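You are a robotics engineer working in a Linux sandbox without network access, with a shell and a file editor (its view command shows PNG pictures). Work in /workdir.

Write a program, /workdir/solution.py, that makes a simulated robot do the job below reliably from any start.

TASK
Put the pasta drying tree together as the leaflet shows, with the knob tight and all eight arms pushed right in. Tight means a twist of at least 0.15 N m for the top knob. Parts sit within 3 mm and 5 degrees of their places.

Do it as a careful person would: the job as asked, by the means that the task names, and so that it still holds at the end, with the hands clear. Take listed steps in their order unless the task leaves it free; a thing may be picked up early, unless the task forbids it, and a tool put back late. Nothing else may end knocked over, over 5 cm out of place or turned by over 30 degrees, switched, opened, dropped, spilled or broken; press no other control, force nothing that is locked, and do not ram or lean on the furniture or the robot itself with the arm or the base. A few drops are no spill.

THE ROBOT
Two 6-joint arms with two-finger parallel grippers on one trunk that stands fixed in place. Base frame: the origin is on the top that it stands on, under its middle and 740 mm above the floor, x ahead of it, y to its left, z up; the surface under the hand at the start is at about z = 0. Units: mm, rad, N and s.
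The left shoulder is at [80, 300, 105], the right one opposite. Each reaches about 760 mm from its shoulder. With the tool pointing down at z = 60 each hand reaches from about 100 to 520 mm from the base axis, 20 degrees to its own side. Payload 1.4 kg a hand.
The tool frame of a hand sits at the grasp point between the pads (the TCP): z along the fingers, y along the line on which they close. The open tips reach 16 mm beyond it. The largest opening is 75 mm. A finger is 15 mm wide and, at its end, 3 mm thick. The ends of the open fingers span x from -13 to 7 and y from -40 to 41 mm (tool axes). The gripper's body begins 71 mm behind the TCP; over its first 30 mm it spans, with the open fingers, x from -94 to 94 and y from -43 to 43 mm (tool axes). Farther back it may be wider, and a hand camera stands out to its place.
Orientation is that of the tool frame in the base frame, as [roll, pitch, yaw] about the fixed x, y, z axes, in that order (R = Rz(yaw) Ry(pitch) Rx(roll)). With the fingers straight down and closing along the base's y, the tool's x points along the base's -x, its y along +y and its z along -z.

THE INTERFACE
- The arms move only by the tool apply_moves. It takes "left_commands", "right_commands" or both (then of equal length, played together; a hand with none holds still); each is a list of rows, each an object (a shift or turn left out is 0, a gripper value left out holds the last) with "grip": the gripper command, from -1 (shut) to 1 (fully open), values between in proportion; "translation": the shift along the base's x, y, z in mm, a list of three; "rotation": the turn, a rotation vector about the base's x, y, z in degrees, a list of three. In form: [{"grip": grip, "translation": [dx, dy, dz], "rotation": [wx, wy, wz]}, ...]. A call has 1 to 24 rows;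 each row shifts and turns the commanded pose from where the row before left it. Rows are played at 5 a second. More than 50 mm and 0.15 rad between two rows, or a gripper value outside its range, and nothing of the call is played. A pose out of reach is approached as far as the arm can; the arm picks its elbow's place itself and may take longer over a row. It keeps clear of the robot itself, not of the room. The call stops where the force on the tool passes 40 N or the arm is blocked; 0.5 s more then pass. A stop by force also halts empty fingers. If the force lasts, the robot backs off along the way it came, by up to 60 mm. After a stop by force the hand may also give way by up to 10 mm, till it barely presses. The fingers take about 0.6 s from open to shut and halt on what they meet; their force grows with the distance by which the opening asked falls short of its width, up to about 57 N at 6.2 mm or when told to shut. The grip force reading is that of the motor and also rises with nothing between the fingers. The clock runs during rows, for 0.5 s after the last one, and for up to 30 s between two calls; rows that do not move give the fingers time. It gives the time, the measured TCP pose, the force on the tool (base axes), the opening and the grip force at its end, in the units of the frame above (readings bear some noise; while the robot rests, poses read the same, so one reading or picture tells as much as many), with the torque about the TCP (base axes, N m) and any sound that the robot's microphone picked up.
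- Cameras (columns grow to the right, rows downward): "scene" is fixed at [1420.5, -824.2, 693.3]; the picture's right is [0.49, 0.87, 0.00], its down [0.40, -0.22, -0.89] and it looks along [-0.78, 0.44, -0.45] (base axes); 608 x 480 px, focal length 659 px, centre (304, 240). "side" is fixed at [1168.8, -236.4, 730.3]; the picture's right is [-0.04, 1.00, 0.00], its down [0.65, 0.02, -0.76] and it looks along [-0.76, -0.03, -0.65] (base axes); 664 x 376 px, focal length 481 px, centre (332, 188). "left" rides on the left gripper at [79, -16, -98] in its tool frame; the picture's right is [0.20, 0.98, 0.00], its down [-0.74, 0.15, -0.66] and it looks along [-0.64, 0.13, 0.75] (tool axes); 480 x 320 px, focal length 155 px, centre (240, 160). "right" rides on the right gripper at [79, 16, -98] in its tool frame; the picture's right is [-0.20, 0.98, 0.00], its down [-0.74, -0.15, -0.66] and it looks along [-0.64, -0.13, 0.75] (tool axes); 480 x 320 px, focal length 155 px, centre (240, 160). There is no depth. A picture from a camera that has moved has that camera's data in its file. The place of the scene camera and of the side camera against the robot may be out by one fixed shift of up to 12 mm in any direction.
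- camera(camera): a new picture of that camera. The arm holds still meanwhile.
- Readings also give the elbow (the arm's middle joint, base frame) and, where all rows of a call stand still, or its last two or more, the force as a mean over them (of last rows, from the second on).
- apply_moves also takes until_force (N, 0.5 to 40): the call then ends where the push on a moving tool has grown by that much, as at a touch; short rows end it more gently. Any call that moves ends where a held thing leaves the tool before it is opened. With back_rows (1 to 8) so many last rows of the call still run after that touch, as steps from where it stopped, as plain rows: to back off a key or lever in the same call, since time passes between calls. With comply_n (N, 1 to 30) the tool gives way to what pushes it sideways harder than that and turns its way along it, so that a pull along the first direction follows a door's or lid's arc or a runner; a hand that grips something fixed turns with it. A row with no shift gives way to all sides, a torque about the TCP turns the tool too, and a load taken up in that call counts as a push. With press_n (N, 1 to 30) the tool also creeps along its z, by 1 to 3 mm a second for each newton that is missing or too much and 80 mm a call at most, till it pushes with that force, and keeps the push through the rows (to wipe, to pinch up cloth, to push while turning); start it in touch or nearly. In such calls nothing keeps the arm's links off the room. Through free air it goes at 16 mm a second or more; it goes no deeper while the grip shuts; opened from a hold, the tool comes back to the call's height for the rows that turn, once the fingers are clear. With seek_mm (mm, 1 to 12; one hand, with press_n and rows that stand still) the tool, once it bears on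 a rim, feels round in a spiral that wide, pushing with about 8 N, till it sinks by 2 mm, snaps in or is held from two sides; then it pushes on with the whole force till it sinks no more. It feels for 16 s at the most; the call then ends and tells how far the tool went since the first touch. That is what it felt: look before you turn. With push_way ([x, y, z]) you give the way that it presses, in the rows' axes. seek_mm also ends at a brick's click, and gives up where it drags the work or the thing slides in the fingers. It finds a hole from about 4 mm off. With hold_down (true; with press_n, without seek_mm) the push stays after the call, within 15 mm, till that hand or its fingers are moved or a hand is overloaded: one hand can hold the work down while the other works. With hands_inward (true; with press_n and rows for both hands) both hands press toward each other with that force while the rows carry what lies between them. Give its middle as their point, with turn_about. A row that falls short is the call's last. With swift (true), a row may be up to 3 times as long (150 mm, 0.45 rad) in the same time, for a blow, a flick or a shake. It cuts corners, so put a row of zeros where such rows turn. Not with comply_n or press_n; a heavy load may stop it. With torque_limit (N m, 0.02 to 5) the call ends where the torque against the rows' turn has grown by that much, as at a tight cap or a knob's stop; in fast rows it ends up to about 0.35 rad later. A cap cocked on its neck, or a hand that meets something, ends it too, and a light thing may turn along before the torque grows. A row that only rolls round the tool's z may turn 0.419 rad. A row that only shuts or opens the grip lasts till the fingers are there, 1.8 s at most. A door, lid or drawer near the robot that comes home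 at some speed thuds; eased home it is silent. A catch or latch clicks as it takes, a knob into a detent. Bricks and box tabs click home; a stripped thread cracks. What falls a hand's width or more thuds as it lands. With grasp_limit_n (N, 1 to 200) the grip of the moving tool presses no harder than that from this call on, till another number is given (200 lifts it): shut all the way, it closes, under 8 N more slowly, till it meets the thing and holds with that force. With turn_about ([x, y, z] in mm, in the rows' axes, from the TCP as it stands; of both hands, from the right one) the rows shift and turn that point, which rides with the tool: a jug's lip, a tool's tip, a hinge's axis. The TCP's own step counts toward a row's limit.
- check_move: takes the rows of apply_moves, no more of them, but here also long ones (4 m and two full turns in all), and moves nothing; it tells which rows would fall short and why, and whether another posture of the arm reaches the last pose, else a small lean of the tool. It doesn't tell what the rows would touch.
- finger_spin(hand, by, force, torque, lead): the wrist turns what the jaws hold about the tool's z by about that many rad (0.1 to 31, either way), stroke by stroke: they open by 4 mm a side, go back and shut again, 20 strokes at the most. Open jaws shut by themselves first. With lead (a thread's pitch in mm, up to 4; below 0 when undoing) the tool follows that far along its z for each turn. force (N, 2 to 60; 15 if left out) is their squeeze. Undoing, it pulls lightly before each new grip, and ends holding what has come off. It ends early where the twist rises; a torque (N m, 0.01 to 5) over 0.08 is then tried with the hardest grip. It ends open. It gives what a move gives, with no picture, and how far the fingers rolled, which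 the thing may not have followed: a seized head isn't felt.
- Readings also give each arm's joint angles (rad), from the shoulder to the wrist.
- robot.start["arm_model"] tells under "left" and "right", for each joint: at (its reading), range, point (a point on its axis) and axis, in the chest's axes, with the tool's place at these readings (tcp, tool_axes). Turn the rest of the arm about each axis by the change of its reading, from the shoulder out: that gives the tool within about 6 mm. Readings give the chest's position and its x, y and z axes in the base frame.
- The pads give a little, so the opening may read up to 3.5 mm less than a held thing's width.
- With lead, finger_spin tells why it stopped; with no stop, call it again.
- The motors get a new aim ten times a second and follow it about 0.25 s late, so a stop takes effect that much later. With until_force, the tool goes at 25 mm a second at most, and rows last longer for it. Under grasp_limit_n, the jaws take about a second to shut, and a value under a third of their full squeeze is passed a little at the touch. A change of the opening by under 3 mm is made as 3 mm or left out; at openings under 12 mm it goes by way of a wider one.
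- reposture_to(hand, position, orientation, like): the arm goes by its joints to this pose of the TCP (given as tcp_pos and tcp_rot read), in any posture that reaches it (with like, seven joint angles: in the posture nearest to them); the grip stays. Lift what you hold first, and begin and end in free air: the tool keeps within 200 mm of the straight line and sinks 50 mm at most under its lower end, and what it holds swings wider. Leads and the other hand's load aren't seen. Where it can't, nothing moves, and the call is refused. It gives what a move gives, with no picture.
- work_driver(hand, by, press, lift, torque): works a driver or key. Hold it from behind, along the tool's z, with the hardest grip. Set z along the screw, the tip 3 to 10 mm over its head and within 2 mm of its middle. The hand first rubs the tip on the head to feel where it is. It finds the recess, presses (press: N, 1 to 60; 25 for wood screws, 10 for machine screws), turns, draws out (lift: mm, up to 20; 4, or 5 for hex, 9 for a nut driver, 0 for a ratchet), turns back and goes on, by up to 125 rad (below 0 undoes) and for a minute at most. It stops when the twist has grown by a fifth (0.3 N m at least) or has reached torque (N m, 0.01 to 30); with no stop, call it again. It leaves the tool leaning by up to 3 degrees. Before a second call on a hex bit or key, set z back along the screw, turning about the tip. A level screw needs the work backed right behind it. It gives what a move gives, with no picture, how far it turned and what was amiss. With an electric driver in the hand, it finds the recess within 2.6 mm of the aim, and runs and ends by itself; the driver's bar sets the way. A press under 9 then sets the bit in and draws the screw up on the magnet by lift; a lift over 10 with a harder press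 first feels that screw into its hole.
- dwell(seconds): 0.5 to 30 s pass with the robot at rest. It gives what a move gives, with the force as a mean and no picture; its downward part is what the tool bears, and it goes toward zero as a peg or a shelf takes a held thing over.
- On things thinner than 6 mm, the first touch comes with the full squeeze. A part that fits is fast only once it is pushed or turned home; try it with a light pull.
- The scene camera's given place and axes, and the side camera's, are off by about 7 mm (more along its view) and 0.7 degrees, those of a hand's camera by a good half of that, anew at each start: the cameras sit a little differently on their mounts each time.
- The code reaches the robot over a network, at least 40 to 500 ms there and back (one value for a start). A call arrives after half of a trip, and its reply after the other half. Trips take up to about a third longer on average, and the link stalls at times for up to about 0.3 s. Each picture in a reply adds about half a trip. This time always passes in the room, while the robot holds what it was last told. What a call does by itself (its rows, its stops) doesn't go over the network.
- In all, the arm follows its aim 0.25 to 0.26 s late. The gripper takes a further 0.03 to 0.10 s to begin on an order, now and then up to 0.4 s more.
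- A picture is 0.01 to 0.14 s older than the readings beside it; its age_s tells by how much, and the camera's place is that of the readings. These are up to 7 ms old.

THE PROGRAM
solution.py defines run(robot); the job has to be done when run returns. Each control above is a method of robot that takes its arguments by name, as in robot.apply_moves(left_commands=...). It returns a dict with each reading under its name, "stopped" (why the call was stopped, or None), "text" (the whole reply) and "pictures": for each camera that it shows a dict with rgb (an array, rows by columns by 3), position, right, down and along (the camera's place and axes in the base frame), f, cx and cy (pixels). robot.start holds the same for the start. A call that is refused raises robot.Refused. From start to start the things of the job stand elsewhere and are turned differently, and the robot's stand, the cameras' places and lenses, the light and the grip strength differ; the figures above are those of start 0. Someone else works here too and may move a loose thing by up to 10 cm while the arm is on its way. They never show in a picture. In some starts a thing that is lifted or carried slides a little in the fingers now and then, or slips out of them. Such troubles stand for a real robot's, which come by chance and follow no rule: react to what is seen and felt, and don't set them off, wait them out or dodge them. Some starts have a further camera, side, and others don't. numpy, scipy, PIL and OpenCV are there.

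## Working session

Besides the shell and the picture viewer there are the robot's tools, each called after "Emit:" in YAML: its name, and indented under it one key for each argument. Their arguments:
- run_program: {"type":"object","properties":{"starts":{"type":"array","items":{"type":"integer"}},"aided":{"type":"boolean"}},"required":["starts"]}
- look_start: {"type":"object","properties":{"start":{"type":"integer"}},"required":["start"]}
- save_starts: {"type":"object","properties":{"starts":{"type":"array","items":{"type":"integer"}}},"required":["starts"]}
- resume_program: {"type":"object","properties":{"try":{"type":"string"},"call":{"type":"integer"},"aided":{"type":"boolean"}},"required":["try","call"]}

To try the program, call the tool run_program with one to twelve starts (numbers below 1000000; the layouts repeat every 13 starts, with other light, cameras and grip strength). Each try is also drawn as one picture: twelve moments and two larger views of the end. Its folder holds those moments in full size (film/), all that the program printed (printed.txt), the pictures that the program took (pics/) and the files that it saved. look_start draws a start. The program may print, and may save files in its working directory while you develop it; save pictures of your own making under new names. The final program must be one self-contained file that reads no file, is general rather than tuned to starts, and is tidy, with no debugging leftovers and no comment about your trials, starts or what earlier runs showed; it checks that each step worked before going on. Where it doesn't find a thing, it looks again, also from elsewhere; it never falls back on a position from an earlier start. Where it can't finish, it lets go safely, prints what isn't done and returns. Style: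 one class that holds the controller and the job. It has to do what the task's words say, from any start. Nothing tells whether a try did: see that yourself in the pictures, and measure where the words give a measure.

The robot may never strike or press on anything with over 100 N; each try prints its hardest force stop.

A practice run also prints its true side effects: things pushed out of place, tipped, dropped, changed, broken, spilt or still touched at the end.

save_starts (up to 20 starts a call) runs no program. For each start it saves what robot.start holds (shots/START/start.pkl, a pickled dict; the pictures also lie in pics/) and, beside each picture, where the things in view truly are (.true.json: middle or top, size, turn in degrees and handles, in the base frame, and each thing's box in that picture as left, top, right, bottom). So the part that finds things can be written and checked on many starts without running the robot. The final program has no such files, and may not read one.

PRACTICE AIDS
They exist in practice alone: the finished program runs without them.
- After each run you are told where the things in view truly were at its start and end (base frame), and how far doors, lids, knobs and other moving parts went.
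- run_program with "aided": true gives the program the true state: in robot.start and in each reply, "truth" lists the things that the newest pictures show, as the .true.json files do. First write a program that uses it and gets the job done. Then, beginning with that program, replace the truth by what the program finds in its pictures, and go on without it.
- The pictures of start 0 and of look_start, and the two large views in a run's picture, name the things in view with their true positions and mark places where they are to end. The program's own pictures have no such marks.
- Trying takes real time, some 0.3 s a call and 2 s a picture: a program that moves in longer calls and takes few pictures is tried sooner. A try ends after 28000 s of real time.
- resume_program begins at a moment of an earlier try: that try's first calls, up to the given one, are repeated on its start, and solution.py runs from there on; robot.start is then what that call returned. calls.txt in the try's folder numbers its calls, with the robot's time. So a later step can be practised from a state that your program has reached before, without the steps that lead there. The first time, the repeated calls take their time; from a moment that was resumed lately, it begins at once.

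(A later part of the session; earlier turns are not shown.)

```bash
cd /workdir && cat src/finder.py
```

```text
# ---------------------------------------------------------------- finding things that lie on the table

def hull(pixels):
    return cv2.convexHull(np.float32(pixels))


def centroid(polygon):
    moments = cv2.moments(polygon)
    return np.array([moments['m10'], moments['m01']]) / max(moments['m00'], 1e-6)


def overlap(a, b):
    """The share of their union that two convex polygons have in common."""
    common = cv2.intersectConvexConvex(a, b)[0]
    return common / (cv2.contourArea(a) + cv2.contourArea(b) - common)


class Finder:
    """Tells what the patches of wood in one picture are, and how they lie."""

    ANYWHERE = sigmas((40, 40, 0.3), (0.2, 0.2, 5))

    def __init__(self, picture, camera, doubt, hidden):
        """doubt is the covariance of the camera's pose; hidden tells which points in its frame are covered."""
        self.picture, self.camera, self.doubt, self.hidden = picture, camera, doubt, hidden

    def ground(self, pixels, height):
        rays = (pixels - self.picture.centre) / self.picture.f @ self.camera[:3, :2].T + self.camera[:3, 2]
        return self.camera[:3, 3] + rays * (self.camera[2, 3] - height) / np.maximum(-rays[..., 2:], 1e-3)

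    def silhouette(self, shape, X):
        return hull(self.picture.project(apply(X, shape.corners)))

    def patches(self, known):
        """The outlines and colours of the patches of wood on the table, less the known (shape, pose) pairs."""
        picture = self.picture
        taken = np.zeros(picture.size[::-1], np.uint8)
        for shape, T in known:
            X = inv(self.camera) @ T
            if apply(X, shape.corners)[:, 2].min() > 5:
                cv2.fillConvexPoly(taken, np.int32(self.silhouette(shape, X).round()), 1)
        taken = cv2.dilate(taken, np.ones((5, 5))) > 0
        wood = cv2.morphologyEx(np.uint8(picture.colours['wood'] > 0.5), cv2.MORPH_CLOSE, np.ones((2, 2)))
        count, labels, boxes, centres = cv2.connectedComponentsWithStats(np.uint8((wood > 0) & ~taken))
        for label in range(1, count):
            far = norm(self.ground(centres[label], 15) - self.camera[:3, 3])
            if boxes[label, 4] < max(45, (18 * picture.f / far) ** 2) or far > 5 * picture.f:
                continue
            patch = np.uint8(labels == label)
            ring = (cv2.dilate(patch, np.ones((11, 11))) > cv2.dilate(patch, np.ones((5, 5)))) & ~taken
            table = ring & (picture.colours['table'] > 0.5)
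            if table.sum() > 0.4 * ring.sum():
                light = picture.tones[..., 2]
                yield hull(np.argwhere(patch)[:, ::-1]), np.percentile(light[patch > 0], 80) - np.median(light[table])

    def guesses(self, outline, shape, rest):
        """The two poses in which a shape that rests this way would cover a patch best: (overlap, pose)."""
        centre, back, middle = centroid(outline), inv(self.camera), apply(rest, shape.middle)
        corners = cv2.boxPoints(cv2.minAreaRect(np.float32(self.ground(outline[:, 0], 15)[:, :2])))
        yaws = rz(np.arctan2(*(corners[1] - corners[0])[::-1]) + circle(24))
        fits = []
        for T in moved(yaws @ moved(rest, -middle), self.ground(centre, middle[2])):
            drawn = self.silhouette(shape, back @ T)
            if 0.4 < cv2.contourArea(drawn) / (cv2.contourArea(outline) + 1) < 2.2:
                aside = centre - centroid(drawn)
                fits.append((overlap(np.float32(drawn + aside), outline),
                             moved(T, self.ground(centre + aside, middle[2]) - self.ground(centre, middle[2]))))
        return sorted(fits, key=lambda fit: -fit[0])[:2]

    def leeway(self, shape, T):
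        """How far a guessed pose may be off, as a covariance in the shape's frame."""
        middle = apply(T, shape.middle)
        sight = middle - self.camera[:3, 3]
        level, view = inv(T) @ pose(p=middle), adjoint(inv(T))
        cov = view @ self.doubt @ view.T + scatter(self.ANYWHERE, level)
        across = np.linalg.svd(sight[None])[2][1:] @ adjoint(inv(level))[:3]
        noise = (1.5 + 1.5 * norm(sight) / self.picture.f) ** 2 * np.eye(2)
        return cov - cov @ across.T @ np.linalg.solve(across @ cov @ across.T + noise, across @ cov)

    def identify(self, outline, tone, kinds, rng):
        """Which of the named shapes a patch is: (name, guessed pose, fit); None unless one is clearly the best."""
        guesses = [(cover, name, i, T) for name, shape in kinds.items()
                   if (tone < -0.2 if shape.colour == 'dark' else tone > -0.35)
                   for i, rest in enumerate(shape.rests) for cover, T in self.guesses(outline, shape, rest)]
        enough = max([0.55] + [guess[0] - 0.17 for guess in guesses])
        scores, verdicts = {None: 0.67}, {}
        for cover, name, i, T in guesses:
            shape = kinds[name]
            fit = cover > enough and match(self.picture, shape, inv(self.camera) @ T, self.leeway(shape, T),
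                                           self.hidden, rng)
            if fit:
                score = fit[1] - 0.5 * (1 - overlap(self.silhouette(shape, fit[0]), outline)) + 0.04 * (i == 0)
                if score > scores.get((name, i), 0):
                    scores[name, i], verdicts[name, i] = score, (name, T, fit)
        best, *others = sorted(scores, key=scores.get, reverse=True)
        self.scores = scores #D
        return verdicts[best] if best and scores[best] - scores[others[0]] > 0.05 else None

    def votes(self, points, colour):
        """What the picture says of rows of points: 1 if stray wood of a colour shows there, -2 if the table does."""
        picture, seen = self.picture, apply(inv(self.camera), points)
        stray = cv2.dilate(np.uint8(picture.covered(self.hidden, 2)), np.ones((3, 3))) == 0
        signs, pixels = (picture.colours[colour] - 2 * picture.colours['table']) * stray, picture.project(seen)
        return picture.sample(signs, pixels.clip(-1, 1000)) * picture.inside(pixels) * (seen[..., 2] > 20)


def rummage(shape, finders, place, rng):
    """The pose, in whatever attitude, in which a shape fills the stray wood that several pictures show near a place,
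    and lies on their edges. None if there is no such pose."""
    cell, size, corner = 3.0, (180, 180, 42), place - [270, 270, 6]
    space = corner + cell * np.moveaxis(np.indices(size), 0, -1)
    votes = np.mean([finder.votes(space.reshape(size[0], -1, 3), shape.colour) for finder in finders], 0).reshape(size)
    votes[..., :2] = -2
    if not np.any(votes > 0.4):
        return None
    probes, centred = shape.probes(rng) - shape.middle, shift(*-shape.middle)

    def fill(T):
        cells = np.moveaxis((carry(T, probes) - corner) / cell, -1, 0)
        return ndimage.map_coordinates(votes, cells, order=1, mode='nearest').mean(-1)
    seeds = pose(Rotation.random(20000, rng).as_matrix(), rng.choice(space[votes > 0.4], 20000))
    poses = seeds[np.argsort(-fill(seeds))[:50]]
    reach = np.r_[1, 1, 1, 1 / np.sqrt(np.mean(norm(np.cross(probes[:, None], np.eye(3))) ** 2, 0))]
    for step in np.geomspace(9, 0.6, 18):
        moves = twist(np.vstack([np.zeros(6), step * reach * rng.standard_normal((50, 6))]))
        trials = poses[:, None] @ moves
        poses = trials[np.arange(len(poses)), fill(trials).argmax(1)]
    best, cov = (0.6, None), scatter(sigmas(2, np.minimum(1.5 * reach[3:] / DEG, 6)), inv(centred))
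    for T in poses[np.argsort(-fill(poses))[:25:2]]:
        fits = [fit for finder in finders
                if (fit := match(finder.picture, shape, inv(finder.camera) @ T @ centred, cov, finder.hidden, rng))]
        RUMMAGED.append((fill(T), [round(fit[1], 2) for fit in fits], T @ centred)) #D
        if len(fits) > 1 and fill(T) > 0.25:
            share = np.average([fit[1] for fit in fits], weights=[fit[4] for fit in fits])
            x = np.linalg.solve(sum(fit[2] for fit in fits) + np.linalg.inv(cov), sum(fit[3] for fit in fits))
            best = max(best, (share, T @ centred @ twist(x)), key=lambda scored: scored[0])
    return best[1]
RUMMAGED = [] #D
```

```bash
cd /workdir && cat src/job.py
```

```text
    # ------------------------------------------------------------ choosing grasps

    BACK, UP = 58, 40 * EZ

    @staticmethod
    def gape(width, way=EZ):
        """The opening with which the fingers come to a thing of this width and leave it, by the way that it moves."""
        return min(75.0, width + (22 if width > 20 else 12 if unit(way)[2] > 0.5 else 34))

    def strain(self, hand, stages, opening, scene):
        """What it costs to pass through tool poses (stage, choice); infinite where it can't be done."""
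        q = ik(hand, stages)
        spare = leeway(self.world.rough_readings(hand, stages)).min(0) / self.room.LEEWAY
        cost = np.where(spare > 0.6, 12 * ramp(spare, 5, 0) ** 3 + 25 * ramp(spare, 1, 0.6), np.inf)
        wrist = norm((stages @ pose(p=-TOOL))[..., :2, 3] - BASE[hand][:2]).min(0)
        cost += 4 * ramp(wrist, 150, 50) ** 2 + 2 * ramp(q[..., 2].min(0), 55 * DEG, 20 * DEG) ** 2
        cost += 6 * ramp(np.abs(q[..., 4]).max(0), 55 * DEG, 85 * DEG) ** 2
        for failed in self.room.shunned[hand]:
            cost += 5 * ramp(norm((q[0] - failed) * JOINT_REACH), 150, 30)
        room, balls = np.full(len(cost), np.inf), hand_balls(hand, opening)
        others = [self.world.arm_balls(OTHER[hand])] * (self.bracing == OTHER[hand])
        for stage in q:
            fit = np.isfinite(cost)
            if fit.any():
                room[fit] = np.minimum(room[fit], self.room.rooms(hand, stage[fit], balls, scene, others).min(1))
                cost[room < -2] = np.inf
        return cost + 5 * ramp(room, 12, 0) ** 2 + 25 * ramp(room, 2, -2)

    def fitness(self, hand, tools, way, width, scene):
        """The cost of tool poses at which a part is taken or left. If it moves sideways, the camera has to lead."""
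        sideways = unit(way)[2] < 0.5
        cost, leads = np.full(len(tools), np.inf), (tools[:, :3, 0] @ unit(way) <= -0.4) | ~sideways
        T = tools[leads]
        stages = np.array([T, T @ shift(z=-self.BACK), moved(T, way)])
        cost[leads] = self.strain(hand, stages, self.gape(width, way), scene)
        return cost + sideways * (3 * ramp(tools[:, :3, 2] @ unit(way), -0.35, 0.1) + 2 * tools[:, 2, 1] ** 2)

    def rate(self, hand, part, places, way, scene):
        """For each grasp of a part: the least cost of having it at one of these places, from where it moves by
        way, and the grasp's symmetric twin that has this cost."""
        poses, widths, *_ = part.shape.grasps
        twins = part.shape.symmetries[:, None] @ poses
        tools = (np.reshape(places, (-1, 1, 1, 4, 4)) @ twins).reshape(-1, len(poses), 4, 4)
        cost = np.full(tools.shape[:2], np.inf)
        for width in np.unique(widths):
            chosen = (widths == width) & (tools[..., 2, 2] < 0.6)
            cost[chosen] = self.fitness(hand, tools[chosen], way, width, scene)
        return cost.min(0), twins[cost.argmin(0) % len(twins), np.arange(len(poses))]

    def rates(self, part, places, way=UP, scene=None):
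        return {hand: self.rate(hand, part, places, way, scene or self.room.scene([part])) for hand in HANDS}

    def rates_here(self, part, scene=None):
        return self.rates(part, self.world.place(part), self.way_out(part), scene)

    def way_out(self, part):
        """The move that frees a part: out of its socket, or upward and, from the end of an arm's reach, nearer."""
        place = self.world.place(part)[:3, 3]
        if part.parent and part.root().fitted:
            return 40 * unit((place - self.world.place(part.parent)[:3, 3]) * [1, 1, 0])
        inward = min((base - place for base in BASE.values()), key=norm)
        return self.UP + 20 * unit(inward) * (norm(inward) > 660 and not part.parent)

    @staticmethod
    def choose(part, start, goal):
        """The best grasp to take a part from one rated place to another: its cost, hand, pose, width and squaring."""
        _, widths, costs, squarings = part.shape.grasps
        totals = {hand: costs + start[hand][0] + goal[hand][0] for hand in HANDS}
        hand = min(totals, key=lambda hand: totals[hand].min())
        best = totals[hand].argmin()
        return totals[hand][best], hand, start[hand][1][best], widths[best], squarings[best]

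    def twins(self, hand, goals, way):
        """Goals for the held part with their symmetric twins, and what each costs."""
        part = self.held[hand]
        goals = (np.reshape(goals, (-1, 1, 4, 4)) @ part.shape.symmetries).reshape(-1, 4, 4)
        return goals, self.fitness(hand, goals @ inv(part.pose), way, self.width[hand], self.room.scene([part]))

    def twin(self, hand, goals, way):
        """That one of the goals and their twins which best suits the part as it is held."""
        goals, cost = self.twins(hand, goals, way)
        if np.isinf(cost.min()):
            raise Failure(f"the {self.held[hand].name} can't be put in its place as it is held")
        return goals[cost.argmin()]

    def spots(self, part, count):
        """Some poses in which a part could lie on the table, clear of everything and of the tree's site."""
        rng, room, shape, n = self.rng, self.room, part.shape, 4000
        spots = shift(rng.uniform(80, 620, n), rng.uniform(-700, 220, n)) @ rz(rng.uniform(0, 2 * np.pi, n))
        spots = spots @ np.array(shape.rests)[rng.integers(len(shape.rests), size=n)]
        centres, radii = carry(spots, shape.balls), shape.balls[:, 3]
        apart = np.minimum(room.lookup(room.table, centres[..., :2]), norm(centres - self.site[:3, 3]) - 125)
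        for other, T in room.scene([part]):
            apart = np.minimum(apart, to_boxes(apply(inv(T), centres), other.boxes))
        return spots[np.argsort(-np.minimum((apart - radii).min(1), 30), kind='stable')[:count]]

    # ------------------------------------------------------------ taking and leaving

    def fetch(self, part, goals, way=UP):
        """Gets a part into a hand that can take it to one of the goals, by way of the table if need be."""
        for hand, held in self.held.items():
            if held is part and self.twins(hand, goals, way)[1].min() < 20:
                return hand
            if held:
                self.put(hand, self.spots(held, 400))
        for fair in (14, 20, 26, 32):
            self.locate(part)
            start, goal = self.rates_here(part), self.rates(part, goals, way)
            direct, detours = self.choose(part, start, goal), []
            for spot in self.spots(part, 150) if direct[0] > fair else ():
                between = self.rates(part, spot)
                first = self.choose(part, start, between)
                detours.append((first[0] + min(self.choose(part, between, goal)[0], 1000) + 5, first, spot))
                if detours[-1][0] < fair:
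                    break
            cost, first, spot = min(detours, key=lambda detour: detour[0], default=(np.inf, None, None))
            self.say('FETCH', part.name, 'direct %.1f' % direct[0], direct[1], 'detour %.1f' % cost, first and (round(first[0], 1), first[1], spot[:3, 3])) #D
            if min(direct[0], cost) > 2 * fair:
                self.scout(apply(self.world.place(part), part.shape.middle))
            elif direct[0] < cost:
                self.pick(direct[1], part, *direct[2:])
                return direct[1]
            else:
                self.pick(first[1], part, *first[2:])
                self.put(first[1], spot)
        raise Failure(f'there is no way to grasp the {part.name}')

    def take(self, hand, part, grasp, width, opening, force):
        """Closes the fingers on a part, with the tool at a pose in the part's frame."""
        world = self.world
        planned = world.place(part) @ grasp
        self.say('TAKE', hand, part.name, untwist(grasp) * U, ik(hand, planned) / DEG) #D
        self.grip(hand, opening)
        self.travel(hand, planned @ shift(z=-self.BACK), planned)
        if not self.expect(part, hand):
            raise Failure(f"the {part.name} doesn't show")
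        tool = world.place(part) @ grasp
        self.say('hover', untwist(inv(planned) @ tool) * U, np.sqrt(np.diag(world.doubt(part, hand))) * U) #D
        if gap(tool, planned)[0] > 15 or gap(tool, planned)[1] > 8 * DEG:
            raise Failure(f'the {part.name} has moved')
        try:
            self.approach(hand, tool, 24 * tool[:3, 2])
            self.expect(part, hand)
            miss, turn = gap(world.place(hand), world.place(part) @ grasp)
            self.say('at grasp', untwist(inv(world.place(hand)) @ world.place(part) @ grasp) * U) #D
            if miss > 12 or turn > 8 * DEG:
                raise Failure(f'the {part.name} has moved')
            self.home_in(hand, world.place(part) @ grasp, 0 if part.fitted else 3, 3.5, 4)
            if not width - 5 < self.grip(hand, 0, force) < width + 3:
                raise Failure(f'the fingers missed the {part.name}')
        except Failure:
            self.release(hand, opening)
            world.jog(part, 3)
            raise

    def pick(self, hand, part, grasp, width, squaring):
        """Takes a part and lifts it."""
        world, way = self.world, self.way_out(part)
        self.take(hand, part, grasp, width, self.gape(width, way), 8 if part.name == 'dowel' else 40)
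        world.hold(part, hand)
        part.pose, grasp = inv(squaring) @ part.pose, grasp @ squaring
        world.loosen(part, sigmas((0.7, 4, 0.7), (4, 1.5, 4)), world.place(hand))
        world.constrain(part, hand, grasp, world.place(hand), sigmas((np.inf, 0.4, np.inf), (0.5, np.inf, 0.5)))
        self.held[hand], self.width[hand] = part, width
        self.slide(hand, moved(world.place(hand), way))
        self.examine(hand)
        self.say('lifted', world.opening[hand], untwist(part.pose @ grasp) * U, np.sqrt(np.diag(world.doubt(part, hand))) * U) #D

    def examine(self, hand):
        """Finds how the held part sits in the fingers, where it may have slid."""
        part = self.held[hand]
        for scale in (0.5, 5, 12):
            self.world.jog(part, scale)
            if part in self.look(hand):
                return
        self.call('dwell', seconds=0.5)
        self.check_holds()
        if part.misses > 1:
            raise Failure(f"the {part.name} doesn't show in the fingers")

    def release(self, hand, opening):
        self.held[hand] = None
        self.grip(hand, opening)
        self.back_out(hand, self.world.place(hand) @ shift(z=-self.BACK))

    def put(self, hand, goals):
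        """Sets the held part down on the table."""
        world, part = self.world, self.held[hand]
        goal = self.twin(hand, goals, self.UP)
        self.travel(hand, moved(goal, self.UP) @ inv(part.pose), goal @ inv(part.pose))
        with suppress(Failure):
            self.examine(hand)
        self.check_holds()
        self.slide(hand, moved(goal, -1.5 * EZ) @ inv(part.pose))
        self.say('put', part.name, untwist(inv(goal) @ world.place(part)) * U) #D
        world.lay(part, goal, sigmas((4, 4, 0), (0, 0, 2.5)))
        self.release(hand, self.gape(self.width[hand]))
        self.expect(part, hand)

    # ------------------------------------------------------------ the feet, the post and what goes on it

    def choose_site(self):
        """Where the lower foot is to lie, and the parts that are in the way there. The tree mustn't come between
        an arm and the parts that it has to fetch, and the post should go in without being laid down again."""
        world, room, post = self.world, self.room, self.world.part['post']
        x, y, yaw = grid(np.arange(200, 440, 15), np.arange(-280, 40, 15), circle(24)[:12])
        sites, foot = shift(x, y) @ rz(yaw), world.part['lower foot'].shape.balls[:, :3]
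        cross = carry(sites, np.vstack([foot, apply(rz(np.pi / 2), foot)]))
        cost = np.hypot(x - 310, y + 100) / 20 + 100 * ramp(room.lookup(room.table, cross[..., :2]).min(1), 25, 5)
        nearness = {}
        for part in (part for part in world.parts if part.name != 'lower foot'):
            T, balls = world.place(part), cross[:, :len(foot) * (1 if part.name == 'upper foot' else 2)]
            nearness[part] = ramp(to_boxes(apply(inv(T), balls), part.shape.boxes).min(1), 40, 20)
            cost += (8 if part.name in world.part else 100) * nearness[part]
            if part.name not in ('upper foot', 'post', 'dowel'):
                nearer = min(BASE.values(), key=lambda base: norm(base - T[:3, 3]))
                reach = to_segment(sites[:, :3, 3], nearer, T[:3, 3])
                cost += 12 * ramp(reach, 230 if part.name == 'rack' else 150, 50) ** 2
        start, totals = self.rates_here(post), {}
        for i in np.argsort(cost)[:150]:
            goal = self.rates(post, sites[i] @ shift(z=2))
            totals[i] = cost[i] + min(self.choose(post, start, goal)[0], 12 + min(goal['right'][0].min(), 12))
        best = min(totals, key=totals.get)
        self.say('site', totals[best], x[best], y[best], yaw[best] / DEG, [(p.name, n[best]) for p, n in nearness.items() if n[best]]) #D
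        return sites[best], [part for part, near in nearness.items() if near[best] > 0.5]

    def lay_foot(self):
        """Clears a site that both arms reach well, and lays the lower foot there."""
        world, foot = self.world, self.world.part['lower foot']
        for body in world.bodies:
            if body.shape:
                self.locate(body)
        self.site, blockers = self.choose_site()
        for part in blockers:
            spots = self.spots(part, 40)
            self.put(self.fetch(part, spots), spots)
        self.put(self.fetch(foot, self.site), self.site)
        foot.fitted = True

    def watch(self, hand, points, tools, near, liking):
        """Brings the other hand's camera to where it shows these points, if it can. Gives the cameras that do."""
        watched = self.view(OTHER[hand], points, near, near + 130, liking, [self.arm_at(hand, tools)])
        return [hand] + [OTHER[hand]] * watched

    def mate(self, hand, joint, seat):
        """Lowers the held part into a twin of its seat, watched by both hands. Where it sticks, it is lifted a little,
        lined up anew and tried a little to one side. Gives the cameras that show it."""
        world, part, base = self.world, self.held[hand], self.world.part[joint.base]
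        nose = (joint.mouth - joint.depth) * EZ
        tip, above, home = apply(inv(seat), nose), joint.clear + 12, min(3.5, 0.8 * joint.depth)

        def tool(height, aside=0j):
            return world.place(base) @ moved(seat, (aside.real, aside.imag, height)) @ inv(part.pose)

        def offset():
            return apply(inv(world.place(base)) @ world.place(part), tip) - nose

        def lower(aim, aside):
            """Goes down, in short steps while the part lags. Gives the height at which it stops."""
            height, step = aim, 11
            for count in range(16):
                aim -= step
                self.ease(hand, tool(aim, aside))
                sunk, height = height - offset()[2], offset()[2]
                self.say('  eased', round(aim), np.round(aside, 1), offset(), self.reply[hand + '_ft_force']) #D
                if height < 0.7 * home or (count and sunk < 2):
                    break
                step = min(18 if sunk > step - 3.5 else 6, height + 4)
            world.jog(base, 0.5)
            world.jog(part, 0.5)
            self.look(*cameras)
            self.say('  looked', offset()) #D
            return offset()[2]

        planned = tool(above)
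        self.travel(hand, planned, tool(0))
        self.examine(hand)
        mouth = apply(world.place(base), np.outer(joint.mouth + np.array([-12, 0, 12]), EZ))
        own = unit(world.place(world.cameras[hand])[:3, 3] - mouth[1])
        cameras = self.watch(hand, mouth, [tool(joint.depth), tool(0), tool(above)], 130,
                             lambda away: -3 * (away @ own) ** 2 - 2 * away[:, 2] ** 2)
        self.expect(base, *cameras)
        self.say('MATE', part.name, cameras, offset(), ik(hand, tool(0)) / DEG) #D
        if gap(planned, tool(above))[0] > 25 or gap(planned, tool(above))[1] > 15 * DEG:
            raise Failure(f'the {base.name} has moved')
        try:
            height = joint.depth
            self.slide(hand, tool(above), tool(height + 5))
            sight = complex(*apply(inv(world.place(base)), world.place(world.cameras[cameras[-1]])[:3, 3])[:2])
            for aside in self.ASIDE * sight / abs(sight):
                self.centre(hand, partial(tool, height + 5, aside), tip, EZ, cameras)
                height = lower(height + 5, aside)
                if height < home:
                    return cameras
                height = min(height, joint.depth + 2)
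                self.slide(hand, moved(world.place(hand), 4 * EZ), tool(height + 5))
            raise Failure(f"the {part.name} doesn't go in")
        except Failure:
            if self.held[hand]:
                self.back_out(hand, tool(above))
            else:
                self.seat(part, joint, [hand])
            raise

    def seat(self, part, joint, cameras):
        """Leaves a part in its seat, and makes sure that it stays there."""
        world, hand = self.world, cameras[0]
        world.reset(part, world.part[joint.base], joint.seat, sigmas(0.5, 0.7),
                    scatter(sigmas((0.25, 0.25, 0.05), joint.play)))
        self.release(hand, self.gape(self.width[hand]))
        world.jog(part, 0.5)
        if part not in self.look(*cameras) and part not in self.look_at(apply(world.place(part), part.shape.middle)):
            self.expect(part, *HANDS)
        self.say('SEATED', part.name, part.misses, untwist(inv(joint.seat) @ part.pose) * U, self.true(part.name)) #D
        part.fitted = True

    def fit(self, name):
        world, joint = self.world, self.JOINTS[name]
        part, base, way = world.part[name], world.part[joint.base], (joint.clear + 12) * EZ
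        self.locate(base)
        hand = self.fetch(part, world.place(base) @ joint.seat, way)
        seat = inv(world.place(base)) @ self.twin(hand, world.place(base) @ joint.seat, way)
        self.seat(part, joint, self.mate(hand, joint, seat))
```

```bash
cd /workdir && cat src/world.py
```

```text
# ---------------------------------------------------------------- what is known of the world

class Body:
    """A part or a camera. Its pose is held relative to its parent: the table (None), a hand or another body."""

    def __init__(self, name, shape, T, parent, state):
        self.name, self.shape, self.pose, self.parent, self.state = name, shape, T, parent, state
        self.play = np.zeros((6, 6))
        self.found = self.fitted = self.strayed = False
        self.misses = 0

    @property
    def known(self):
        return self.found and self.misses < 2

    def stack(self):
        """The body and those that it rests on."""
        return [self] + (self.parent.stack() if isinstance(self.parent, Body) else [])

    def root(self):
        return self.stack()[-1]


class World:
    """A Kalman filter over the errors of the arms, the cameras' mounts and the places of the parts."""

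    # An arm's errors: its mount, and for each joint an offset, flex, play and an unforeseeable rest; link lengths.
    MOUNT, OFFSET, FLEX, PLAY, SLOP, LENGTHS = (slice(6 * i, 6 * i + 6) for i in range(6))
    SLOP_SIGMA = np.array([0.12, 0.08, 0.08, 0.12, 0.15, 0.2]) * DEG
    ARM_SIGMA = np.r_[sigmas(2.5, 0.25), np.array([1, 1.5, 1.5, 2, 2, 2]) * DEG, np.full(6, 1e-4 * DEG),
                      np.full(6, 0.15 * DEG), SLOP_SIGMA, np.full(6, 0.7)]

    def __init__(self, start, rng):
        self.rng = rng
        self.cov = np.diag(np.tile(self.ARM_SIGMA, 2) ** 2)
        stand = np.vstack([np.vstack([adjoint(pose(p=-BASE[hand])), np.zeros((30, 6))]) for hand in HANDS])
        self.cov += stand @ np.diag(sigmas(2, (0.8, 0.8, 0.1)) ** 2) @ stand.T
        self.errors = {hand: np.zeros(36) for hand in HANDS}
        self.joints = {hand: ik(hand, read_pose(start, hand)) for hand in HANDS}
        self.opening = {hand: start[hand + '_gripper_width'] for hand in HANDS}
        self.bodies, self.cameras, self.mounts, self.hints = [], {}, {}, {}
        self.table_tones, self.calibrations = {}, dict.fromkeys(HANDS, 0)
        for name, shot in sorted(start['pictures'].items(), key=lambda item: item[0] in HANDS):
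            T = Picture(shot).pose
            if name in HANDS:
                self.mounts[name] = inv(read_pose(start, name)) @ T
                self.cameras[name] = self.add(name, None, self.mounts[name], sigmas((2.7, 2.7, 4.5), 0.3), name)
            else:
                self.cameras[name] = self.add(name, None, T, sigmas((8, 8, 12), 0.6))
        self.part = {name: self.add(name, shape) for name, shape in (
            ('lower foot', foot_shape(False)), ('upper foot', foot_shape(True)), ('post', post_shape()),
            ('pale hub', hub_shape('pale', 0)), ('collar', collar_shape()),
            ('dark hub', hub_shape('dark', np.pi / 4)), ('knob', knob_shape()))}
        dowel, racks = dowel_shape(), [self.add('rack', rack_shape()) for _ in range(2)]
        self.dowels = [self.add('dowel', dowel, shift(x, 0, 18) @ rx(np.pi / 2), sigmas((0.5, 0.3, 1.5), 0.3), rack)
                       for rack in racks for x in (-48, -16, 16, 48)]

    def add(self, name, shape, T=np.eye(4), sigma=np.zeros(6), parent=None):
        body = Body(name, shape, T, parent, slice(len(self.cov), len(self.cov) + 6))
        self.cov = np.pad(self.cov, (0, 6))
        self.cov[body.state, body.state] = body.play = scatter(sigma)
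        self.bodies.append(body)
        return body

    @property
    def parts(self):
        """The things whose place is known."""
        return [body for body in self.bodies if body.root().found]

    @staticmethod
    def arm_state(hand):
        return slice(0, 36) if hand == 'left' else slice(36, 72)

    def mount(self, hand):
        """The move by which an arm's base is off."""
        base = pose(p=BASE[hand])
        return base @ twist(self.errors[hand][self.MOUNT]) @ inv(base)

    def arm(self, hand, q):
        """The tool's true pose at these readings, and how it moves with each of the arm's errors."""
        e, load = self.errors[hand], weight_torques(chain(hand, q))
        lean = np.tanh(load / 50)
        links = LINKS.copy()
        stretched = ((1, 0), (2, 0), (2, 2), (3, 0), (3, 2), (4, 2))
        links[tuple(zip(*stretched))] += e[self.LENGTHS]
        base, mount = pose(p=BASE[hand]), self.mount(hand)
        bent = q + e[self.OFFSET] + e[self.FLEX] * load + e[self.PLAY] * lean + e[self.SLOP]
        frames = [mount @ F for F in chain(hand, bent, links)]
        turns = screws(frames)
        slides = np.array([np.r_[frames[i - 1][:3, axis], 0, 0, 0] for i, axis in stretched]).T
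        return frames[-1], np.hstack([adjoint(mount @ base), turns, turns * load, turns * lean, turns, slides])

    def readings_for(self, hand, T):
        """The joint readings at which the tool truly has this pose."""
        q = wanted = ik(hand, T)
        for _ in range(3):
            q = q + wanted - ik(hand, self.arm(hand, q)[0])
        return q

    def rough_readings(self, hand, tools):
        """The same for many poses at once, allowing only for the largest errors."""
        return ik(hand, inv(self.mount(hand)) @ tools) - self.errors[hand][self.OFFSET]

    def place(self, thing):
        """The pose of a body or a hand in the base frame."""
        if thing is None:
            return np.eye(4)
        if thing in HANDS:
            return self.arm(thing, self.joints[thing])[0]
        return self.place(thing.parent) @ thing.pose

    def sway(self, thing):
        """The small move, in the base frame, that each error in the state gives a body or a hand."""
        if isinstance(thing, Body):
            J = self.sway(thing.parent)
            J[:, thing.state] = adjoint(self.place(thing))
            return J
        J = np.zeros((6, len(self.cov)))
        if thing:
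            J[:, self.arm_state(thing)] = self.arm(thing, self.joints[thing])[1]
        return J

    def relative(self, body, to):
        """How the errors move a body against another thing, in the body's own frame."""
        return adjoint(inv(self.place(body))) @ (self.sway(body) - self.sway(to))

    def doubt(self, body, to=None):
        H = self.relative(body, to)
        return H @ self.cov @ H.T

    def read(self, hand, q):
        """Takes new joint readings. The farther a joint has gone, the less is known of its slop."""
        change = np.abs(q - self.joints[hand])
        kept = np.exp(-change / 0.3 - 0.25 * np.tanh(change / (0.4 * DEG)))
        rows = np.arange(72)[self.arm_state(hand)][self.SLOP]
        self.errors[hand][self.SLOP] *= kept
        self.cov[rows] *= kept[:, None]
        self.cov[:, rows] *= kept
        self.cov[rows, rows] += self.SLOP_SIGMA ** 2 * (1 - kept ** 2)
        self.joints[hand] = q

    def loosen(self, body, sigma, frame=None):
        """Allows for an unknown move of a body, in its own axes or about another frame."""
        about = np.eye(4) if frame is None else inv(self.place(body)) @ frame
        self.cov[body.state, body.state] += scatter(sigma, about)

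    def jog(self, body, scale=1.0):
        """Allows for a nudge, by which a body and those that it rests on have moved within their play."""
        for link in body.stack():
            self.cov[link.state, link.state] += link.play * (scale if link is body.root() else min(scale, 1.5)) ** 2

    def hold(self, body, hand):
        """Lets a body move with a hand from now on."""
        H = self.relative(body, hand)
        body.pose, body.parent = inv(self.place(hand)) @ self.place(body), hand
        self.cov[body.state] = H @ self.cov
        self.cov[:, body.state] = self.cov @ H.T
        body.play = scatter(sigmas((1, 0.1, 1), (0.4, 1.5, 0.4)), inv(body.pose))
        body.found, body.fitted = True, False

    def reset(self, body, parent, T, sigma, play):
        """Forgets where a body was and puts it at a pose relative to a parent."""
        body.pose, body.parent, body.play, body.found, body.misses = T, parent, play, True, 0
        self.cov[body.state] = 0
        self.cov[:, body.state] = 0
        self.loosen(body, sigma)

    def lay(self, body, T, sigma):
        """Takes a body to lie on the table at about this pose."""
        level = pose(p=apply(T, body.shape.middle))
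        self.reset(body, None, T, sigmas(0.2, 0.1), scatter(sigmas((1, 1, 0), (0, 0, 0.7)), inv(T) @ level))
        self.loosen(body, sigma, level)

    def lose(self, body):
        """Gives up a body's place, and so that of all that rests on it."""
        self.reset(body, None, self.place(body), np.zeros(6), body.play)
        body.found, body.fitted, body.strayed = False, False, True

    def correct(self, H, information, pull):
        """A Kalman step for a measurement of H times the errors, in information form."""
        spread = self.cov @ H.T
        gain = spread @ np.linalg.inv(np.eye(len(H)) + information @ H @ spread)
        step = gain @ pull
        self.cov -= gain @ information @ spread.T
        self.cov = (self.cov + self.cov.T) / 2
        for hand in HANDS:
            self.errors[hand] += step[self.arm_state(hand)]
        for body in self.bodies:
            body.pose = body.pose @ twist(step[body.state])

    def constrain(self, body, to, frame, wanted, sigma):
        """Takes it as known that a frame on a body has the wanted pose, in the axes with a finite sigma."""
        T = self.place(body) @ frame
        information = np.diag(1 / sigma ** 2)
        self.correct(adjoint(inv(frame)) @ self.relative(body, to), information, information @ untwist(inv(T) @ wanted))

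    def arm_balls(self, hand):
        return arm_balls(chain(hand, ik(hand, self.place(hand))), hand_balls(hand, self.opening[hand]))

    def screen(self, name, without=(), camera=None):
        """A test of which points in a camera's frame are hidden from it by the robot or by parts."""
        arms = [hand for hand in HANDS if camera is None or hand != name]
        camera = self.place(self.cameras[name]) if camera is None else camera
        eye, fingers = camera[:3, 3], 2 * len(FINGER_BALLS)
        covers = [(part.shape, inv(self.place(part)), -0.3) for part in self.parts if part not in without]
        covers += [(fingers_shape(round(self.opening[hand], 1)),
                    self.cameras[hand].pose @ inv(camera) if hand == name else inv(self.place(hand)),
                    1.2 if hand == name else 2.5) for hand in HANDS if hand not in without]
        balls = np.vstack([STAND_BALLS] + [np.column_stack(self.arm_balls(hand))[fingers:] for hand in arms])
        centres, radii = balls[:, :3], balls[:, 3]
        apart = norm(centres - eye) > radii + 25

        def hidden(points):
            points = apply(camera, points)
            mask = (to_segment(centres[apart], eye, points) < radii[apart]).any(1)
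            for shape, back, grow in covers:
                mask[~mask] = shape.hides(apply(back, eye), apply(back, points[~mask]), grow)
            return mask
        return hidden

    def shows(self, hand, tool, points):
        """The share of the points that a hand's camera would have in view, or in front of it, from a tool pose."""
        camera = tool @ self.cameras[hand].pose
        seen = apply(inv(camera), points)
        within = (np.abs(seen[:, 0]) < 1.35 * seen[:, 2]) & (np.abs(seen[:, 1]) < 0.93 * seen[:, 2])
        return np.mean(within & ~self.screen(hand, camera=camera)(seen - 24 * unit(seen)))

    def covered(self, name, picture):
        """The pixels in which the robot sees itself."""
        return picture.covered(self.screen(name, self.parts), 4)

    def develop(self, name, shot):
        """Makes a picture ready for matching, and takes the arm's readings from it. Until a camera has had a good
        look at the table, the least red tone just in front of the robot is taken for the table's."""
        picture = Picture(shot)
        if name in HANDS:
            self.read(name, ik(name, picture.pose @ inv(self.mounts[name])))
        count, tones = self.table_tones.get(name, (1000, (-0.19, -0.17, 4.8)))
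        if count < 15000:
            near = norm(picture.on_plane(self.place(self.cameras[name])) - [170, -170]) < 270
            shown = picture.tones[near & ~self.covered(name, picture) & (picture.tones[..., 2] > 3.7)]
            table = shown[shown[:, 0] < np.percentile(shown[:, 0], 25) + 0.05] if len(shown) else shown
            if len(table) > count:
                self.table_tones[name] = count, tones = len(table), np.median(table, 0)
        picture.classify(tones)
        return picture

    def take(self, H, fit, X, floor):
        """Corrects the filter by a fit, allowing for errors that all its edges have in common."""
        view = adjoint(inv(X))
        distance = norm(X[:3, 3])
        common = np.diag(floor ** 2) + view @ np.diag(sigmas((0, 0, 0.003 * distance), 0.04) ** 2) @ view.T
        soften = np.linalg.inv(np.eye(6) + fit[2] @ common)
        self.correct(H, soften @ fit[2], soften @ fit[3])

    def see_fingers(self, hand, picture):
        """Learns how a hand's camera sits from where it shows the fingers."""
        camera = self.cameras[hand]
        H, X = -adjoint(inv(self.place(hand))) @ (self.sway(camera) - self.sway(hand)), inv(camera.pose)
        fit = match(picture, fingers_shape(round(self.opening[hand], 1)), X, H @ self.cov @ H.T,
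                    self.screen(hand, [hand]), self.rng)
        if fit and fit[1] > 0.7:
            self.take(H, fit, X, sigmas(1.2, 0.6))
            self.calibrations[hand] += 1

    def together(self, parts):
        """The shape of some parts as they lie, in the first one's frame."""
        back = inv(self.place(parts[0]))
        return Group([(part.shape, back @ self.place(part)) for part in parts]) if parts[1:] else parts[0].shape

    def family(self, root):
        """A body and all that rests on it."""
        return [root] + [body for body in self.bodies if root in body.stack()[1:]]

    def see_parts(self, name, picture, parts, share=0.6, length=20, floor=sigmas(0.15, 0.15)):
        """Matches parts as one, and takes the fit if that share of their edges is found. Gives the share found,
        or None if too little is in view."""
        camera, T = self.cameras[name], self.place(parts[0])
        X = inv(self.place(camera)) @ T
        H = adjoint(inv(T)) @ (np.mean([self.sway(part) for part in parts], 0) - self.sway(camera))
        fit = match(picture, self.together(parts), X, H @ self.cov @ H.T + scatter(sigmas(0.2, 0.2)),
                    self.screen(name, parts), self.rng)
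        self.fits[parts[0] if len(parts) < 2 or parts[0].name == 'rack' and floor[0] < 1 else self.cameras[name]] = fit and (round(fit[1], 2), round(fit[4])) #D
        if not fit or fit[4] < max(length, 45 * (fit[1] <= share)):
            return None
        if fit[1] > share:
            self.take(H, fit, X, floor)
        return fit[1]

    def see(self, name, picture):
        """Corrects the filter by all that a picture shows, the clearest things first. Gives the parts seen."""
        if name in HANDS and self.calibrations[name] < 3 and self.opening[name] > 70:
            self.see_fingers(name, picture)
        camera = self.cameras[name]
        back = inv(self.place(camera))

        def rank(part):
            seen = apply(back @ self.place(part), part.shape.edges[::9, 0])
            shown = (seen[:, 2] > 20) & picture.inside(picture.project(seen))
            return np.sum(shown / np.maximum(norm(seen), 80) ** 2) * (0.1 if part.name == 'dowel' else 1)

        def blur(part):
            H = adjoint(shift(*-part.shape.middle))[:3] @ self.relative(part, camera)
            distance = norm(apply(back @ self.place(part), part.shape.middle))
            return picture.f * np.sqrt(np.trace(H @ self.cov @ H.T)) / distance
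        self.fits, self.events = {}, [] #D
        ranks = {part: rank(part) for part in self.parts}
        shown = sorted((part for part in ranks if ranks[part] > 0), key=ranks.get, reverse=True)
        lying = [part for part in shown if part.root().parent is None]
        unsure = min(map(blur, lying), default=0)
        if unsure > 1.2 and (self.see_parts(name, picture, lying, 0.5, 150, sigmas(2, 0.5)) or 0) <= 0.5 and unsure > 5:
            return set()
        self.unsure = unsure #D
        racks = list(dict.fromkeys(part.parent for part in lying if part.root().name == 'rack'))
        groups = [self.family(rack) for rack in racks]
        groups = [[part] for part in shown if part.name != 'dowel'] + groups + [[p] for p in shown if p.name == 'dowel']
        shares = {group[0]: self.see_parts(name, picture, group) for group in groups}
        for group in groups:
            part = group[0]
            if shares[part] is not None and shares[part] <= 0.6 and part.parent not in racks:
                cov = self.cov.copy()
                was, first = self.place(part), self.fits[part] #D
                self.jog(part, 4)
                if (self.see_parts(name, picture, group, 0.75, 50 + 40 * len(group)) or 0) > 0.75:
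                    shares[part] = 1
                    self.events.append(('nudged', part.name, first, self.fits[part], untwist(inv(was) @ self.place(part)) * U)) #D
                else:
                    self.cov = cov
            if shares[part] is not None:
                part.misses = 0 if shares[part] > 0.6 else part.misses + (shares[part] < 0.45)
        self.discover(name, picture)
        return {part for part in shares if (shares[part] or 0) > 0.6}

    def finder(self, name, picture, sought):
        camera, J = self.cameras[name], self.sway(self.cameras[name])
        return Finder(picture, self.place(camera), J @ self.cov @ J.T, self.screen(name, sought))

    def discover(self, name, picture):
        """Looks for what isn't found, or is missed at its place, among the patches that nothing known explains."""
        roots = [body for body in self.bodies if body.shape and body.parent is None]
        sought = [body for body in roots if not body.known]
        if not sought:
            return
        camera = self.cameras[name]
        unsure = [part for root in sought for part in self.family(root)]
        finder = partial(self.finder, name, picture, unsure)
        kinds = {'dowel': self.dowels[0].shape,
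                 **{body.name: self.together(self.family(body)) for body in roots + sought[::-1]}}
        self.hints[name] = []
        for outline, tone in list(finder().patches([(p.shape, self.place(p)) for p in self.parts if p not in unsure])):
            kind, T, fit = finder().identify(outline, tone, kinds, self.rng) or (None, None, None)
            body = next((body for body in sought if body.name == kind), None)
            if body:
                self.events.append(('found', kind, round(fit[1], 2), body.found, apply(T, kinds[kind].middle))) #D
                self.lay(body, T, Finder.ANYWHERE)
                self.take(self.relative(body, camera), fit, inv(self.place(camera)) @ T, sigmas(0.5, 0.5))
                sought.remove(body)
            else:
                self.hints[name].append(finder().ground(centroid(outline), 15))
```

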